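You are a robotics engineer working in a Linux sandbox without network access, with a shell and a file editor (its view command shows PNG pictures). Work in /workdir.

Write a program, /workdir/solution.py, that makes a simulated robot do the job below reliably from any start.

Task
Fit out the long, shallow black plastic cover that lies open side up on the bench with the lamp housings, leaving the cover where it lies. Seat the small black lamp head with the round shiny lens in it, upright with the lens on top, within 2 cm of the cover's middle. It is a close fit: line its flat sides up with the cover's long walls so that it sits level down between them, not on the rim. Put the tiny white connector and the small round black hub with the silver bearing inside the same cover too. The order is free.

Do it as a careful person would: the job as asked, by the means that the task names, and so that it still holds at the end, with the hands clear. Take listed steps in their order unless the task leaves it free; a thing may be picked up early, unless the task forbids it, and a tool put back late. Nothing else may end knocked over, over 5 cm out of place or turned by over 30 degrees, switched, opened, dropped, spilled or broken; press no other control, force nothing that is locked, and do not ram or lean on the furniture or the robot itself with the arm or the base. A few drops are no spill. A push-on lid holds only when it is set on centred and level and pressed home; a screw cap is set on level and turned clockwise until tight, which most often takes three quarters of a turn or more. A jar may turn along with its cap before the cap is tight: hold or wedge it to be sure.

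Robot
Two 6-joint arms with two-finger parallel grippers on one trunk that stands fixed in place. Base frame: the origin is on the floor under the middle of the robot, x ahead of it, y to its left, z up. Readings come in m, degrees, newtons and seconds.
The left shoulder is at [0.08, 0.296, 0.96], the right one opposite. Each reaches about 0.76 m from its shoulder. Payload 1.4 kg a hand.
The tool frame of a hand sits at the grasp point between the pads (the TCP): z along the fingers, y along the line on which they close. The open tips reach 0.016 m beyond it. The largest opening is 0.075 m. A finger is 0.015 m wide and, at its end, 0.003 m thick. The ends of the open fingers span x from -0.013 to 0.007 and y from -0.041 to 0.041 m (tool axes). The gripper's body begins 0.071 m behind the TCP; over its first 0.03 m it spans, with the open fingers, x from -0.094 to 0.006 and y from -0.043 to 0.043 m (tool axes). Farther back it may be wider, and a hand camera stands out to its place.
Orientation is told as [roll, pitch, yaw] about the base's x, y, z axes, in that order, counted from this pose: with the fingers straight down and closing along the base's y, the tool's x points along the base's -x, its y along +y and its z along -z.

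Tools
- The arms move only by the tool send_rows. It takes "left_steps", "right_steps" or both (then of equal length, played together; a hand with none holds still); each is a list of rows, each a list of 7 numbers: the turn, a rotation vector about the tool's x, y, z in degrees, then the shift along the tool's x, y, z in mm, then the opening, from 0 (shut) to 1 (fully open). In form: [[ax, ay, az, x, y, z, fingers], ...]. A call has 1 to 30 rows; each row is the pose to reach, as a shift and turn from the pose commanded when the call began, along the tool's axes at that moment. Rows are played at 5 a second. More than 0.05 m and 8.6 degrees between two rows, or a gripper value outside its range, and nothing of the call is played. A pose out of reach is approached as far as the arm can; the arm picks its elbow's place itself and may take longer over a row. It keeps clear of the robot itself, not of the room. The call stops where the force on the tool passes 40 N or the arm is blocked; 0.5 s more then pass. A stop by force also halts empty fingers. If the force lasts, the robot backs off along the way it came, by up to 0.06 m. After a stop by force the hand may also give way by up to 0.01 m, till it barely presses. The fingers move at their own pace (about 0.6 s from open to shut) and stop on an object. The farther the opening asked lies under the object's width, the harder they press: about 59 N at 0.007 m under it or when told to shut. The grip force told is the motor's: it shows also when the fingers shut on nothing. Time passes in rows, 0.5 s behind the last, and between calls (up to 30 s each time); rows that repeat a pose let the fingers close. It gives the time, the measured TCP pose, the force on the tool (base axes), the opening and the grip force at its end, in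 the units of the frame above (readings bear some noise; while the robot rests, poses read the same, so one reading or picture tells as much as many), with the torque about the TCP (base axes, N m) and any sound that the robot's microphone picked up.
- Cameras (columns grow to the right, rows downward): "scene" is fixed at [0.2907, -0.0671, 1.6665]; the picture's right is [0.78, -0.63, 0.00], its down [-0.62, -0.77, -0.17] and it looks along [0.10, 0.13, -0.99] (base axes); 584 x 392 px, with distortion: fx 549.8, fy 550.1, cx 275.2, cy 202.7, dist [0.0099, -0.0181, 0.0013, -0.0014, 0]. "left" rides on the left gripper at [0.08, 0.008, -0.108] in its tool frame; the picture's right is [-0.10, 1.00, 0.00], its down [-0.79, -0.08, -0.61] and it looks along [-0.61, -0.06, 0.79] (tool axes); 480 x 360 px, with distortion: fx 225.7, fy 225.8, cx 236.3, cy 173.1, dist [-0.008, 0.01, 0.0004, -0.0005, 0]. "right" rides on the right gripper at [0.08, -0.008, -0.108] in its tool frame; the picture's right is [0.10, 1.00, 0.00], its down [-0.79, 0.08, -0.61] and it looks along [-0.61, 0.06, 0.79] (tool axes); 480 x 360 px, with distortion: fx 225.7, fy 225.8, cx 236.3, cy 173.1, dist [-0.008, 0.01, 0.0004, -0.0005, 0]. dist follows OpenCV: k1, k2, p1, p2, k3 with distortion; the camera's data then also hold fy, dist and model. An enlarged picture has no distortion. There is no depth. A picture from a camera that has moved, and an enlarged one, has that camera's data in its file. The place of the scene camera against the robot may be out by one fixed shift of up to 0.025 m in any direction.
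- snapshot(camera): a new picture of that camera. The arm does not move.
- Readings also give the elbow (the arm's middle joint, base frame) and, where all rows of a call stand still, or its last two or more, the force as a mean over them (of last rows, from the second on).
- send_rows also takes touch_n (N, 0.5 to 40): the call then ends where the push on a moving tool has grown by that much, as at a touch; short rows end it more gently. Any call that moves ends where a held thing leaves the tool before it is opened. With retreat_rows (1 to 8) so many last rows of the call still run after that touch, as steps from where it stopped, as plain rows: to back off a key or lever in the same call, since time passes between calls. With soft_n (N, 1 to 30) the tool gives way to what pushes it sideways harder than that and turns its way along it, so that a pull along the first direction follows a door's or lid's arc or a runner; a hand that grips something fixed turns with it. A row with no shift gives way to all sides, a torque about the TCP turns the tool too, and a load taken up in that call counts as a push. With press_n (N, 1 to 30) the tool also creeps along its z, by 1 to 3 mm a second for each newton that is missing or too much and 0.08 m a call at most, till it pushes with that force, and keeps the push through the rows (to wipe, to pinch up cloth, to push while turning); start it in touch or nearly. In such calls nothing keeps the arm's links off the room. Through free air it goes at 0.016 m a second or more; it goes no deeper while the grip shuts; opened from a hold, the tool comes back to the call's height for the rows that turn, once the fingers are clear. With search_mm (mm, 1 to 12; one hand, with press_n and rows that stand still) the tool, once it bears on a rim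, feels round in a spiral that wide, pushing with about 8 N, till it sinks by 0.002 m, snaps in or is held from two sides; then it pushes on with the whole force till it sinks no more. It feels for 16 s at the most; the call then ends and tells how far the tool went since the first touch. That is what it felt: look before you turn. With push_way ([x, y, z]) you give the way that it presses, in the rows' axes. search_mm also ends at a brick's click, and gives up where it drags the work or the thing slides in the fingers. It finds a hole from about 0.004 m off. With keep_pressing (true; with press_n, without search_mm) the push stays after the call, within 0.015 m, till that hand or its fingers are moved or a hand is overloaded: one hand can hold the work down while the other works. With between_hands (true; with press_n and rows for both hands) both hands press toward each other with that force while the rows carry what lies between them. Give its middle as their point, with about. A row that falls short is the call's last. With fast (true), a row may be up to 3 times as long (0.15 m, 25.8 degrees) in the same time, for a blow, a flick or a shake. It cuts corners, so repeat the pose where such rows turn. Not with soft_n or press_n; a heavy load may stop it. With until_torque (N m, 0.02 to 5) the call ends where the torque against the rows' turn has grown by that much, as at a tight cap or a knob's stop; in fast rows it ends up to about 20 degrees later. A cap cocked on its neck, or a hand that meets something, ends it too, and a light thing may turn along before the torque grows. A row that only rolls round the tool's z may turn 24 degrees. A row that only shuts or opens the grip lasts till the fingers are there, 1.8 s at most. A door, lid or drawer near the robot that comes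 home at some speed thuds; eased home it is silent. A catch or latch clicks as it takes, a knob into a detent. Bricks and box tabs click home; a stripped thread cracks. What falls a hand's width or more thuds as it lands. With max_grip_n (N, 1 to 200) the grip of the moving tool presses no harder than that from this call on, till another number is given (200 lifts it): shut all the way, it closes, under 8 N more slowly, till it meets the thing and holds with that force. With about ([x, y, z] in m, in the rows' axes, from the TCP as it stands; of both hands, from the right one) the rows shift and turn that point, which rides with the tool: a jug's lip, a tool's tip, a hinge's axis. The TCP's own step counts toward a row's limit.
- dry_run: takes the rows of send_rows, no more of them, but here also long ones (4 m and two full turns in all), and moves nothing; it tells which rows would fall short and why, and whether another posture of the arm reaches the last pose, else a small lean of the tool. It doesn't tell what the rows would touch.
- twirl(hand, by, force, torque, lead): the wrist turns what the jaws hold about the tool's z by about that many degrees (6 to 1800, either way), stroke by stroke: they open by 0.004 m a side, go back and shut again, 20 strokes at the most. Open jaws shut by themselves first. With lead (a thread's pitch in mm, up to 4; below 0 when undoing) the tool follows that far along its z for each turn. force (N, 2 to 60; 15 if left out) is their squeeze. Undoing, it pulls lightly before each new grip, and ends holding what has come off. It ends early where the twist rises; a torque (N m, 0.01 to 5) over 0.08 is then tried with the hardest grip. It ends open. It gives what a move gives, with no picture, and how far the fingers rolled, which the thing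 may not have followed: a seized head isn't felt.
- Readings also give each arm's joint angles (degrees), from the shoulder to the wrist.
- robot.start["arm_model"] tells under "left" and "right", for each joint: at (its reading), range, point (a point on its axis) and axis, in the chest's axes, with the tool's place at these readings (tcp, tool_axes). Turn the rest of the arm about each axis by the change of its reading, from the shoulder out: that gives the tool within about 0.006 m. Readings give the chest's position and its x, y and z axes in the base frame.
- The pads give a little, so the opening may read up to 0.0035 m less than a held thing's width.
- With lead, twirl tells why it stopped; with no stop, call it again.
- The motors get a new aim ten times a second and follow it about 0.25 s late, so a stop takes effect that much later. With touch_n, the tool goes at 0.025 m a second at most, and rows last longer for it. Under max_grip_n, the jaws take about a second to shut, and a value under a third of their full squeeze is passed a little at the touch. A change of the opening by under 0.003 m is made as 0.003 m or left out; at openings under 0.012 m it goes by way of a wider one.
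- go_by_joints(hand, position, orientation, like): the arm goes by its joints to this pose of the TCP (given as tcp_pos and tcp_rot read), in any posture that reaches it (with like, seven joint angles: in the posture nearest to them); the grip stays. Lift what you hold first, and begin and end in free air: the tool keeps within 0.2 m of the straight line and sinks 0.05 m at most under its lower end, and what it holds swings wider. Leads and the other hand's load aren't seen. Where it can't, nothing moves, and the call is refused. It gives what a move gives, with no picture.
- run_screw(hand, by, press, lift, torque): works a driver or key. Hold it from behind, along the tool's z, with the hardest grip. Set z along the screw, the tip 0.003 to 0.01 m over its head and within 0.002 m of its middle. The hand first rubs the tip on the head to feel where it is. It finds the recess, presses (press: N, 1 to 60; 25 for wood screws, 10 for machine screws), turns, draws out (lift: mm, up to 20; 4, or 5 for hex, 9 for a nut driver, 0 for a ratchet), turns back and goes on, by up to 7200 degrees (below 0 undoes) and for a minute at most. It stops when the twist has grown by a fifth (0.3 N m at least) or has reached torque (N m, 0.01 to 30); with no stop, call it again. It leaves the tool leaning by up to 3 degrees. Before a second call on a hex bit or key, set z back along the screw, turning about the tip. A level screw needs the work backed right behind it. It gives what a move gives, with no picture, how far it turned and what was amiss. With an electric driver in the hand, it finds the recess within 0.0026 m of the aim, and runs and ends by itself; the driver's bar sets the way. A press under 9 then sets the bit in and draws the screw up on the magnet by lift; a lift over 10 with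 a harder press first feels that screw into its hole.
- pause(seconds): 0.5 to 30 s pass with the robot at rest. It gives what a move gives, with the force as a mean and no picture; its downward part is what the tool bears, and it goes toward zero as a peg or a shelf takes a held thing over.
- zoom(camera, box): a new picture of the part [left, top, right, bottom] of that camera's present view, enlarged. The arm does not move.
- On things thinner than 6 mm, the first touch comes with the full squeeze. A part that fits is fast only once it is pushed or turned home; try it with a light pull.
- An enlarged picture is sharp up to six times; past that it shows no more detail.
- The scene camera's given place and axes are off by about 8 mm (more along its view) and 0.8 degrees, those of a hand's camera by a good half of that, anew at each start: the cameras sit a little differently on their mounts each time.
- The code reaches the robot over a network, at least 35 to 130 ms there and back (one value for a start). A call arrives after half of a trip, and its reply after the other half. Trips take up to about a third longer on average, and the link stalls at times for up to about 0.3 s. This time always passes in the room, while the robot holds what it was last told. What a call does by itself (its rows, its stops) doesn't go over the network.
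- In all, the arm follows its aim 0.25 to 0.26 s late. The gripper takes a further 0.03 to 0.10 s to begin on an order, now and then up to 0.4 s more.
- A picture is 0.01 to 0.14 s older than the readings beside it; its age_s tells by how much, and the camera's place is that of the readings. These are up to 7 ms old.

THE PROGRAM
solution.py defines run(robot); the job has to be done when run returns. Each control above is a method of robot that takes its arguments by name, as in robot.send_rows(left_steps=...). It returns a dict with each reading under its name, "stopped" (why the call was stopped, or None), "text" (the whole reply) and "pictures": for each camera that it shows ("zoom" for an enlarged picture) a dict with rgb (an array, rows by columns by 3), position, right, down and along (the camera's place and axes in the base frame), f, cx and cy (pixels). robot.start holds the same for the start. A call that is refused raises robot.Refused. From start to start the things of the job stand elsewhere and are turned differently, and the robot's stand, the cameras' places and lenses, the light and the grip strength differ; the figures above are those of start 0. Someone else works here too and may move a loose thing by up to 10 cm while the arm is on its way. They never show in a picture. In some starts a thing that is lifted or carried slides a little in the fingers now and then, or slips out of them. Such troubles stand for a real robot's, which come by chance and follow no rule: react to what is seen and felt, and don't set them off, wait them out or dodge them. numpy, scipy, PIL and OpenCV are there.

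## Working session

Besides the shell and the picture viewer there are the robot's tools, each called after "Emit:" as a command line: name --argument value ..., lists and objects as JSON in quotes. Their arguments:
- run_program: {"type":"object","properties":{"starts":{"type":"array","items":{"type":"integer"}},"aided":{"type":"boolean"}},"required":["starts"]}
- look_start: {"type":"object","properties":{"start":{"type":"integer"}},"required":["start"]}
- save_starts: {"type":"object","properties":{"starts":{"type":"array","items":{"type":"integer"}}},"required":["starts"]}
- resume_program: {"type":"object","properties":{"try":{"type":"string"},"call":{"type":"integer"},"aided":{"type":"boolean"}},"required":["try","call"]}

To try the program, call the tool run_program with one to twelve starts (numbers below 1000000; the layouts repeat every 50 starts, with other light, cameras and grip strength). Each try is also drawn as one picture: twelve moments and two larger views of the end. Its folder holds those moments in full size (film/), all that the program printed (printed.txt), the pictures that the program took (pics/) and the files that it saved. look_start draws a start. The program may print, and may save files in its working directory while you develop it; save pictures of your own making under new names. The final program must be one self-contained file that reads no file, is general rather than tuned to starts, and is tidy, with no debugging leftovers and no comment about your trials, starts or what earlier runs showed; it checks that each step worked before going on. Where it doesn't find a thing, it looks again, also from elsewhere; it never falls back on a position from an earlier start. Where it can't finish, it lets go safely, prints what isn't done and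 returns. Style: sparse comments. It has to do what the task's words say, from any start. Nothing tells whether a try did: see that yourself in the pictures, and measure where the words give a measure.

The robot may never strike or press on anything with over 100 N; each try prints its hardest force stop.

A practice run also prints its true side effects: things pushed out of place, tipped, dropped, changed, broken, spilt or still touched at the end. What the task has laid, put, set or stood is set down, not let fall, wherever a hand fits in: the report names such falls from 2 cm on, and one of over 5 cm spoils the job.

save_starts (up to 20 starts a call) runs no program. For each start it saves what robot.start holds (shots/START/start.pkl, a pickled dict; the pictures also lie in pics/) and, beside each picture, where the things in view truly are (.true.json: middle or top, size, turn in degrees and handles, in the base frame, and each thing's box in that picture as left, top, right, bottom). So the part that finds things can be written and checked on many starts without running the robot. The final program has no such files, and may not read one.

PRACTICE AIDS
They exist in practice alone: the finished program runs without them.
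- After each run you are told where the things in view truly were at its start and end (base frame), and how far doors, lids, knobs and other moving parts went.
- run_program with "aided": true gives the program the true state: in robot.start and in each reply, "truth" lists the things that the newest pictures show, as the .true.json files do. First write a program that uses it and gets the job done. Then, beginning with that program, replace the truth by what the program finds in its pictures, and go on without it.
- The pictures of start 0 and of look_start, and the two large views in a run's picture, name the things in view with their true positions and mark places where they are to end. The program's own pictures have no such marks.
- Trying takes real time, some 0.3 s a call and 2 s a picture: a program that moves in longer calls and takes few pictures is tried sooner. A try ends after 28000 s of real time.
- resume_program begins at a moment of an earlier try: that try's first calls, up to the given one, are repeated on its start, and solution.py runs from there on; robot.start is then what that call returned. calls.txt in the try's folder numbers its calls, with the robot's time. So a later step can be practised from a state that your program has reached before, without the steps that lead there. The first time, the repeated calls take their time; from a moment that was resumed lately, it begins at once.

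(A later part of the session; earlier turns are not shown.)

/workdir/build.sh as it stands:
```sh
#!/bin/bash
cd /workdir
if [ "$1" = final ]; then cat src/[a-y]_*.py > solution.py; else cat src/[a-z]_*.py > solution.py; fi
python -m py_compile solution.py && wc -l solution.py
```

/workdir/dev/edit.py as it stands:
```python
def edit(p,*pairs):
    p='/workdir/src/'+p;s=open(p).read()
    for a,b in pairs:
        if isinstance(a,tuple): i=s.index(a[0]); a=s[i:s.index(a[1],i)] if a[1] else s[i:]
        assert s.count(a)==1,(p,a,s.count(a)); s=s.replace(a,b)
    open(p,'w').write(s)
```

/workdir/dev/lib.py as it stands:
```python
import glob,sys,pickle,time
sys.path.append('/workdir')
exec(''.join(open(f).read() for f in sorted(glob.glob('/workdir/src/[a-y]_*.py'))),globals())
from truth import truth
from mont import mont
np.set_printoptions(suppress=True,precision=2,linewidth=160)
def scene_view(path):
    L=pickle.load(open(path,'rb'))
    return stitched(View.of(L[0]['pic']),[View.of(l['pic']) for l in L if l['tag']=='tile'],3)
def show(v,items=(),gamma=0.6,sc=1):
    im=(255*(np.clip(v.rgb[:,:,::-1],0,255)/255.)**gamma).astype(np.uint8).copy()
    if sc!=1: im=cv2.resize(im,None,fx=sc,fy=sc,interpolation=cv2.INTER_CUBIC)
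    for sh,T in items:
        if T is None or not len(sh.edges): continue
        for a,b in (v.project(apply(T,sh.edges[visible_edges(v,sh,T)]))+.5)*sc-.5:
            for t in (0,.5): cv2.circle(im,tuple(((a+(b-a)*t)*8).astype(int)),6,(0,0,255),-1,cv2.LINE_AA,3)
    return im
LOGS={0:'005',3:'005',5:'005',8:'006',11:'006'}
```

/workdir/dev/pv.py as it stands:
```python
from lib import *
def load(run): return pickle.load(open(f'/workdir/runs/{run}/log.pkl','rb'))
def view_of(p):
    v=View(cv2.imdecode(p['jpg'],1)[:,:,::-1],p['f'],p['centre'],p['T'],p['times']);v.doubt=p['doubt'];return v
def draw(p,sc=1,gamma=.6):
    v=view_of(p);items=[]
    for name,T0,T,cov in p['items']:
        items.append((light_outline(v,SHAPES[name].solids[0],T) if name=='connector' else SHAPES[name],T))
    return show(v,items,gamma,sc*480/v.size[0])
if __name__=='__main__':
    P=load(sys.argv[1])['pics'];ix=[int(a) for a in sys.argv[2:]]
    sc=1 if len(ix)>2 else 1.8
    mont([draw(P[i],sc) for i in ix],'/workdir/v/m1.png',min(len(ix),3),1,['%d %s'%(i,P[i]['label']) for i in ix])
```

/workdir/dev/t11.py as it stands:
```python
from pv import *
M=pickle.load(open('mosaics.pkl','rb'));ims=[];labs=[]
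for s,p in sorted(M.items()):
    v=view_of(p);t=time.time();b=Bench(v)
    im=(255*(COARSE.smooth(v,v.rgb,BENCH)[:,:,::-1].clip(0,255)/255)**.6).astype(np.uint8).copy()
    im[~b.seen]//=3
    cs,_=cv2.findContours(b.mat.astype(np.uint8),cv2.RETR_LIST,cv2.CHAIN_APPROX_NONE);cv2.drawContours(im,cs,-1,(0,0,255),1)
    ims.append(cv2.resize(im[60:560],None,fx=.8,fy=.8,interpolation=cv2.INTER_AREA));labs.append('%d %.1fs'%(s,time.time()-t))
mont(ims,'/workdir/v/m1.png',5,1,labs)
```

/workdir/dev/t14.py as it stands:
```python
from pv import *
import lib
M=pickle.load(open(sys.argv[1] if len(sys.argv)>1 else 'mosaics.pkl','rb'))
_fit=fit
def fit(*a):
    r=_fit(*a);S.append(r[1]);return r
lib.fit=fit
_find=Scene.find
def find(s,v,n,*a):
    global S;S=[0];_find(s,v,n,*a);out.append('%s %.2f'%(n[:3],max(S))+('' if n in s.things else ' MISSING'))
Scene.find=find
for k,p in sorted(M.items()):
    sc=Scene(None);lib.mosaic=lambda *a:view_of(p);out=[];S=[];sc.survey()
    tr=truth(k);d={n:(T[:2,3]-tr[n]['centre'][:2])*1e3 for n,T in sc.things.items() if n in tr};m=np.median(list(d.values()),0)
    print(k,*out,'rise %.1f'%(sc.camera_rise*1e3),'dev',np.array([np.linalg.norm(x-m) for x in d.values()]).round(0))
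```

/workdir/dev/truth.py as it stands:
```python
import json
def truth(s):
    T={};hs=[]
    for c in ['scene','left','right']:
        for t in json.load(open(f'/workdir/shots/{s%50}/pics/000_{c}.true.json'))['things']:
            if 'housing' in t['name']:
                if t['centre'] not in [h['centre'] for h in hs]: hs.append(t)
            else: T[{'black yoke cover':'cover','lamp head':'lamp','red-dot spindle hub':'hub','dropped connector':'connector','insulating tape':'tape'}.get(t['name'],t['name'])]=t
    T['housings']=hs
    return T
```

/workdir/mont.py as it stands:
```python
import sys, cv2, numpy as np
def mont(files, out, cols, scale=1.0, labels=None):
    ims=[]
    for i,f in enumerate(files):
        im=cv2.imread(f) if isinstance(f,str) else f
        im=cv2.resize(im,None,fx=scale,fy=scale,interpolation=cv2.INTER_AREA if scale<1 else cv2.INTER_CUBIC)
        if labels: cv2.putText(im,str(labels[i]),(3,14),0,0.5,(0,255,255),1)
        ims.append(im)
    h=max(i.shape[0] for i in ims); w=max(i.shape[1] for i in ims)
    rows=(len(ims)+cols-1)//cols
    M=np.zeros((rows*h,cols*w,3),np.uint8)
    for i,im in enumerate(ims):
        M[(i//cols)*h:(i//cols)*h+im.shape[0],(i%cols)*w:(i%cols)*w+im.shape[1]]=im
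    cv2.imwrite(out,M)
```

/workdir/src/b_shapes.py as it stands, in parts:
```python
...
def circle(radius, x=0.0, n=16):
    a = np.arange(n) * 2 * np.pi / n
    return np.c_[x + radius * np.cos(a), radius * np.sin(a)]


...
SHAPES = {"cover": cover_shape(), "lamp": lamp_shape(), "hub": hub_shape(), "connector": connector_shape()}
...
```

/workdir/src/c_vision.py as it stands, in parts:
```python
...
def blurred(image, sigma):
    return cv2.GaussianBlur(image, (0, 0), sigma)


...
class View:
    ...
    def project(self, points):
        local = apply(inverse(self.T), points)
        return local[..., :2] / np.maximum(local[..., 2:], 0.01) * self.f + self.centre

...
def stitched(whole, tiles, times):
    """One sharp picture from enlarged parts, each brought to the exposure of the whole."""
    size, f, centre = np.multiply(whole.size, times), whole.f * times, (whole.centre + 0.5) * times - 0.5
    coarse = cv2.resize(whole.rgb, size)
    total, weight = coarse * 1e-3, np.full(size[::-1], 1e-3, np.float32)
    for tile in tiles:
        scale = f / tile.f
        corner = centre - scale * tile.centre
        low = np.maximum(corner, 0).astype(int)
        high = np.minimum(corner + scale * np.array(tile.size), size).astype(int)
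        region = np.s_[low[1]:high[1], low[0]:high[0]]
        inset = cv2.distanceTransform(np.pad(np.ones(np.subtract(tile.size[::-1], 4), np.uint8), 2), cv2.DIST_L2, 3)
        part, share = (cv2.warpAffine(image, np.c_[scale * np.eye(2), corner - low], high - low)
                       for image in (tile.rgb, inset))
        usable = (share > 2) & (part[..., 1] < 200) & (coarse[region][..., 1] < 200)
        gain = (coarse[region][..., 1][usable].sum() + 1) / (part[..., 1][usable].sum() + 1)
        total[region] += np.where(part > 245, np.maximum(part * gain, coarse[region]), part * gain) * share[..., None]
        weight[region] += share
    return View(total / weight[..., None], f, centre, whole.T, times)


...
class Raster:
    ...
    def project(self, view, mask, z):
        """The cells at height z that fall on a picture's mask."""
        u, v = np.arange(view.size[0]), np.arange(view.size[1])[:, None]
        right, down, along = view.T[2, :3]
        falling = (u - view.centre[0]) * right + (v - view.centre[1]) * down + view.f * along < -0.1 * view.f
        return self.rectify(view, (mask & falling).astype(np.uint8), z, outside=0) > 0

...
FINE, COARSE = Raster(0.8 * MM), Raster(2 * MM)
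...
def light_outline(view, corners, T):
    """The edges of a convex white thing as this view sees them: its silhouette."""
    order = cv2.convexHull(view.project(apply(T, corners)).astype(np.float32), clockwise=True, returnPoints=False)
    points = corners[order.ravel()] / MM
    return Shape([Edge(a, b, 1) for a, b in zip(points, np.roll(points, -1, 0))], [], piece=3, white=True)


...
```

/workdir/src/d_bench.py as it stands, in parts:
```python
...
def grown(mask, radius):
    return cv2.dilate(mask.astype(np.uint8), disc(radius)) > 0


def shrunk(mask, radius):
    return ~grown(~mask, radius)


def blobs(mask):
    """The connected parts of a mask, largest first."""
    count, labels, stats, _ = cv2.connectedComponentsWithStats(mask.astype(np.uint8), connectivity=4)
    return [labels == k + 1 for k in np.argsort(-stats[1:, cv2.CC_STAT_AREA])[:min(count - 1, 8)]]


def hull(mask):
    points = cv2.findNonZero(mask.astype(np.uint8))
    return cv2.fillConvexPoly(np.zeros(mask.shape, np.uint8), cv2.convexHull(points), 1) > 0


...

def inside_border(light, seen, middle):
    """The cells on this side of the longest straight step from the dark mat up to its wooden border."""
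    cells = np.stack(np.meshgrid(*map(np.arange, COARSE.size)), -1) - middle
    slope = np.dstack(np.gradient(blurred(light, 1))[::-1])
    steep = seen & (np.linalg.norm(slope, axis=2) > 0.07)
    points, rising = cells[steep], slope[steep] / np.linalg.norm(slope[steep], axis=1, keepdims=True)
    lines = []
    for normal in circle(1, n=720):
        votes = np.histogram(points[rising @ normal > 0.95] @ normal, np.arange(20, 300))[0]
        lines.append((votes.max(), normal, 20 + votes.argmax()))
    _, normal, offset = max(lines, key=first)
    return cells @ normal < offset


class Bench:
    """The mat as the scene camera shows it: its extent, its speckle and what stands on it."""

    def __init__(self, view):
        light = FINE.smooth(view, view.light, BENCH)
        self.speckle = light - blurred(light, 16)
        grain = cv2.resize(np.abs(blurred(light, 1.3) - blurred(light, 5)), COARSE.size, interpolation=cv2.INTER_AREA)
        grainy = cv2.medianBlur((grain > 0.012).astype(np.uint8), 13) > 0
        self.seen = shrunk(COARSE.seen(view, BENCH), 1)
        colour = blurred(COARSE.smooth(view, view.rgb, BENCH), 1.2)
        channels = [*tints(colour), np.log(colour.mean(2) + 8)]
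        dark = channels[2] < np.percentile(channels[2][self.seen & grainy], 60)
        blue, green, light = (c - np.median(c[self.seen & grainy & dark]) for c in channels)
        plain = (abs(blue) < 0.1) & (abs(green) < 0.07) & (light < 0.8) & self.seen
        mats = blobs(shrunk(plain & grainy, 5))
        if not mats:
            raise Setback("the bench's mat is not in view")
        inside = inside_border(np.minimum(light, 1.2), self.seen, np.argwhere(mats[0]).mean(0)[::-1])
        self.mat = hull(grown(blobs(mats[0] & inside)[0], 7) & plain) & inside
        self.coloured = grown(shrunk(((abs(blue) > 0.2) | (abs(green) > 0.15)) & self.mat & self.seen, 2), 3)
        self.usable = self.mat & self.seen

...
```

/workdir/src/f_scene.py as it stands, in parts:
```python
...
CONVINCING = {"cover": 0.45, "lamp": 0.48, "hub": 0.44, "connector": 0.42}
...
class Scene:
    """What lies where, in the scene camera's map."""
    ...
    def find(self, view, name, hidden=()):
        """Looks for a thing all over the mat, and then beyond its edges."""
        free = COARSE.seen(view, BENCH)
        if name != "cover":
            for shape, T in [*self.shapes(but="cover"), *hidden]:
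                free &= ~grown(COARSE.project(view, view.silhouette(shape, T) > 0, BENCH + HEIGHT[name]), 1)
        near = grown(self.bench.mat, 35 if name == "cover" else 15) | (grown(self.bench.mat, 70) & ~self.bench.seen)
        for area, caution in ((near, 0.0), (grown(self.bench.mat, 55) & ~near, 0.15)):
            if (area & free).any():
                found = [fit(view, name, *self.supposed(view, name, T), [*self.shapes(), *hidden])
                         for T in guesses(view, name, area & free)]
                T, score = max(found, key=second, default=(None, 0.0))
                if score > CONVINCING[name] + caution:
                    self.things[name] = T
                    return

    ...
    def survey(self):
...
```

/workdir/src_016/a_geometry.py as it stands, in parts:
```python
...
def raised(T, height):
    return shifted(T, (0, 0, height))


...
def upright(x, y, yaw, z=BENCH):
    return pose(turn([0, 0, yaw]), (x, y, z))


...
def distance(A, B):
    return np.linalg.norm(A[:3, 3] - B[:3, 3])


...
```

```bash
cd /workdir/dev; cat > t16.py <<'E'
from pv import *
import lib
M=pickle.load(open('mosaics.pkl','rb'));ims=[];labs=[]
for k in (16,3,11,39):
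    p=M[k];sc=Scene(None);lib.mosaic=lambda *a:view_of(p);sc.survey();v=view_of(p);v.T=raised(v.T,sc.camera_rise)
    R=[];_fit=fit
    def f2(*a): r=_fit(*a);R.append(r);return r
    lib.fit=f2;lib.CONVINCING['connector']=2;sc.things.pop('connector',None);sc.find(v,'connector');lib.fit=_fit;lib.CONVINCING['connector']=.42
    R.sort(key=second,reverse=True);K=[]
    for T,s in R:
        if all(distance(T,U)>.01 for U,_ in K): K.append((T,s))
    tr=truth(k);off=sc.things['cover'][:2,3]-tr['cover']['centre'][:2];P=upright(*(tr['connector']['centre'][:2]+off),0)
    for T,s in [(P,0)]+K[:4]:
        u=v.project(T[:3,3]).astype(int);im=show(v,[(light_outline(v,SHAPES['connector'].solids[0],T),T)] if s else [],.8)
        im=np.pad(im,((50,50),(50,50),(0,0)))[u[1]:u[1]+100,u[0]:u[0]+100];ims.append(cv2.resize(im,None,fx=2.4,fy=2.4));labs.append('%d %.2f d%.0f'%(k,s,distance(T,P)*1e3))
mont(ims,'/workdir/v/m1.png',5,1,labs)
E
python t16.py
```

```text
(no output)
```

View /workdir/v/m1.png

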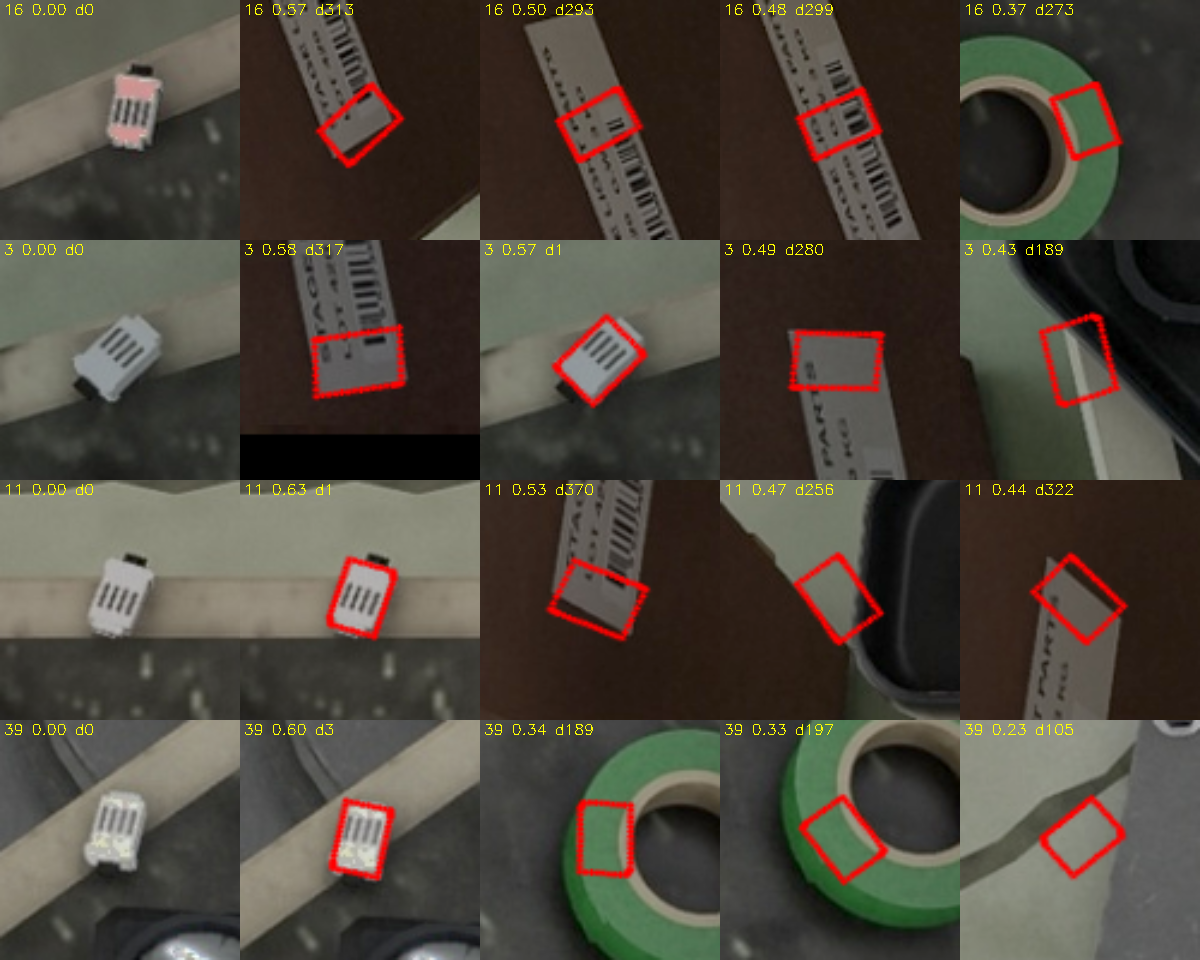

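```bash
cd /workdir; python - <<'E'
import sys;sys.path.append('dev')
from edit import edit
edit('d_bench.py',(('def inside_border','class Bench'),'''def borders(light, seen, middle):
    """The cells on the mat's side of its longest straight wooden border, and of the two square to that."""
    cells = np.stack(np.meshgrid(*map(np.arange, COARSE.size)), -1) - middle
    slope = np.dstack(np.gradient(blurred(light, 1))[::-1])
    steep = seen & (np.linalg.norm(slope, axis=2) > 0.07)
    points, rising = cells[steep], slope[steep] / np.linalg.norm(slope[steep], axis=1, keepdims=True)
    normals, offsets = circle(1, n=720), np.arange(20, 300)
    votes = np.array([np.histogram(points[rising @ normal > 0.95] @ normal, offsets)[0] for normal in normals])
    lengths = votes.max(1)
    ways = [max((lengths.argmax() + quarter + np.arange(-3, 4)) % 720, key=lengths.take) for quarter in (0, 180, -180)]
    return [(cells @ normals[k] < offsets[votes[k].argmax()]) | (lengths[k] < 25) for k in ways]


'''),
(('        inside = inside_border','        self.coloured'),'''        front, *ends = borders(np.minimum(light, 1.2), self.seen, np.argwhere(mats[0]).mean(0)[::-1])
        self.mat = hull(grown(blobs(mats[0] & front)[0], 7) & plain) & front
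        self.outskirts = grown(self.mat, 70) & grown(np.all([front, *ends], 0), 15)
'''))
edit('f_scene.py',(('        near = grown(self.bench.mat, 35','            if (area & free)'),'''        near = grown(self.bench.mat, 35 if name == "cover" else 15)
        for area, caution in ((near, 0.0), (self.bench.outskirts & ~near, 0.12)):
'''),('all over the mat, and then beyond its edges','on the mat as far as that is known, and then on the rest of the bench'))
edit('c_vision.py',('''        total[region] += np.where(part > 245, np.maximum(part * gain, coarse[region]), part * gain) * share[..., None]
''','''        burnt = part.max(2, keepdims=True) > 245
        total[region] += np.where(burnt, np.maximum(part * gain, coarse[region]), part * gain) * share[..., None]
'''))
E
cd dev; sed -i 's/    ims.append(cv2.resize(im\[60:560\]/    cs,_=cv2.findContours(b.outskirts.astype(np.uint8),cv2.RETR_LIST,cv2.CHAIN_APPROX_NONE);cv2.drawContours(im,cs,-1,(0,255,255),1)\n&/; s/fx=.8,fy=.8/fx=.55,fy=.55/; s/m1.png.,5/m1.png'"'"',7/' t11.py; python t11.py; cd ..; ./build.sh
```

```text
1619 solution.py
```

View /workdir/v/m1.png

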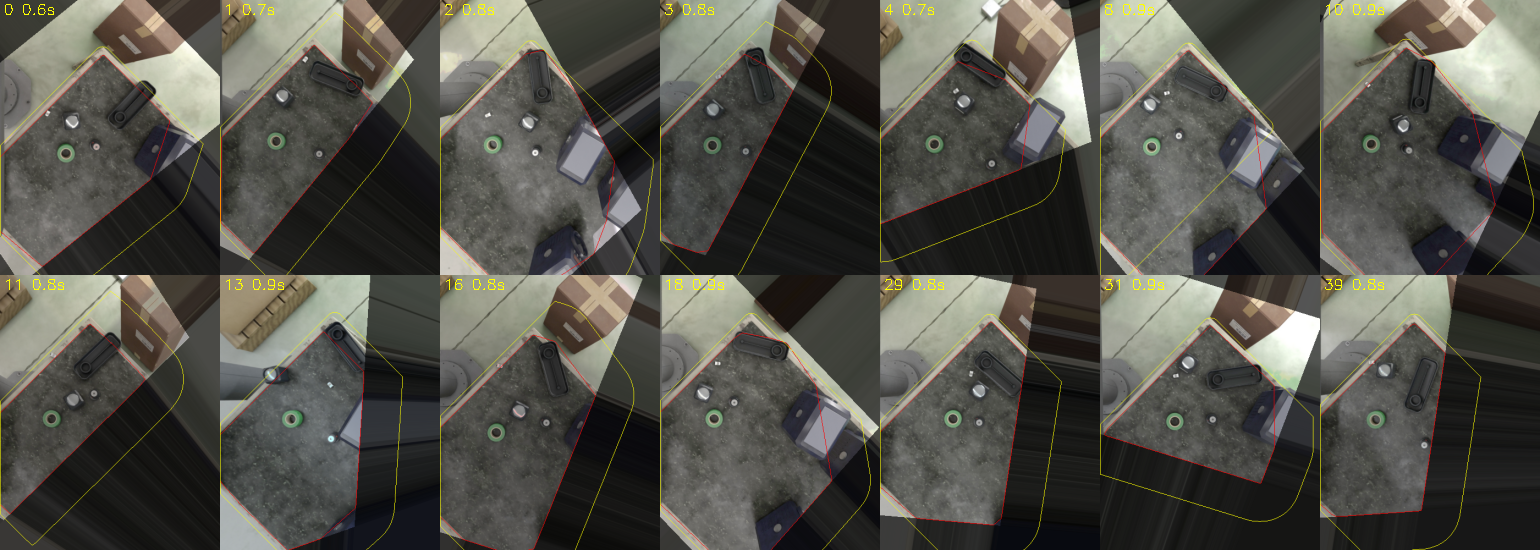

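```bash
cd /workdir; python - <<'E'
import sys;sys.path.append('dev')
from edit import edit
edit('d_bench.py',('''    return [(cells @ normals[k] < offsets[votes[k].argmax()]) | (lengths[k] < 25) for k in ways]''',
'''    return [(cells @ normals[k] < offsets[votes[k].argmax()], lengths[k] * COARSE.cell) for k in ways]'''),
('''"""The cells on the mat's side of its longest straight wooden border, and of the two square to that."""''','''"""The mat's longest straight border and the two square to it: the cells inside each, and its length."""'''),
(('        front, *ends = borders','        self.coloured'),'''        lines = borders(np.minimum(light, 1.2), self.seen, np.argwhere(mats[0]).mean(0)[::-1])
        surely, likely = (np.all([inside | (length < least) for inside, length in lines], 0) for least in (0.22, 0.06))
        self.mat = hull(grown(mats[0] & surely, 7) & plain) & surely
        cardboard = grown(shrunk((green < -0.22) & self.seen, 4), 18)
        self.outskirts = grown(self.mat, 70) & grown(likely, 15) & ~cardboard
'''))
E
cd dev; python t11.py; python t14.py | grep -i "miss\|Error"; cd ..; ./build.sh
```

```text
16 cov 0.74 lam 0.63 hub 0.60 con 0.37 MISSING rise 28.7 dev [4. 3. 0.]
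1621 solution.py
```

View /workdir/v/m1.png

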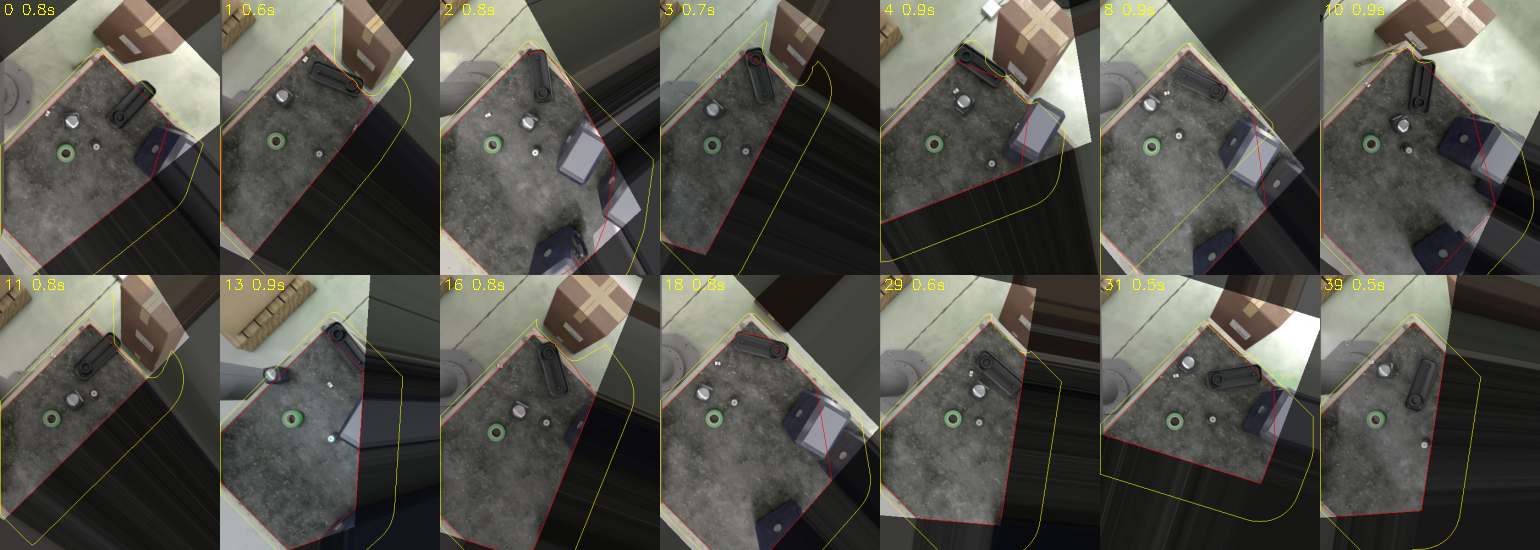

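```bash
cd /workdir && ./build.sh && wc -l solution.py src/* && python -c "import solution" && ls runs | tail -5
```

```text
1621 solution.py
  1621 solution.py
   172 src/a_geometry.py
   113 src/b_shapes.py
   311 src/c_vision.py
   162 src/d_bench.py
   170 src/e_arm.py
   127 src/f_scene.py
   185 src/g_plan.py
   283 src/h_job.py
    98 src/z_debug.py
  3242 total
017_start29
017_start4
017_start8
018_start29
018_start4
```

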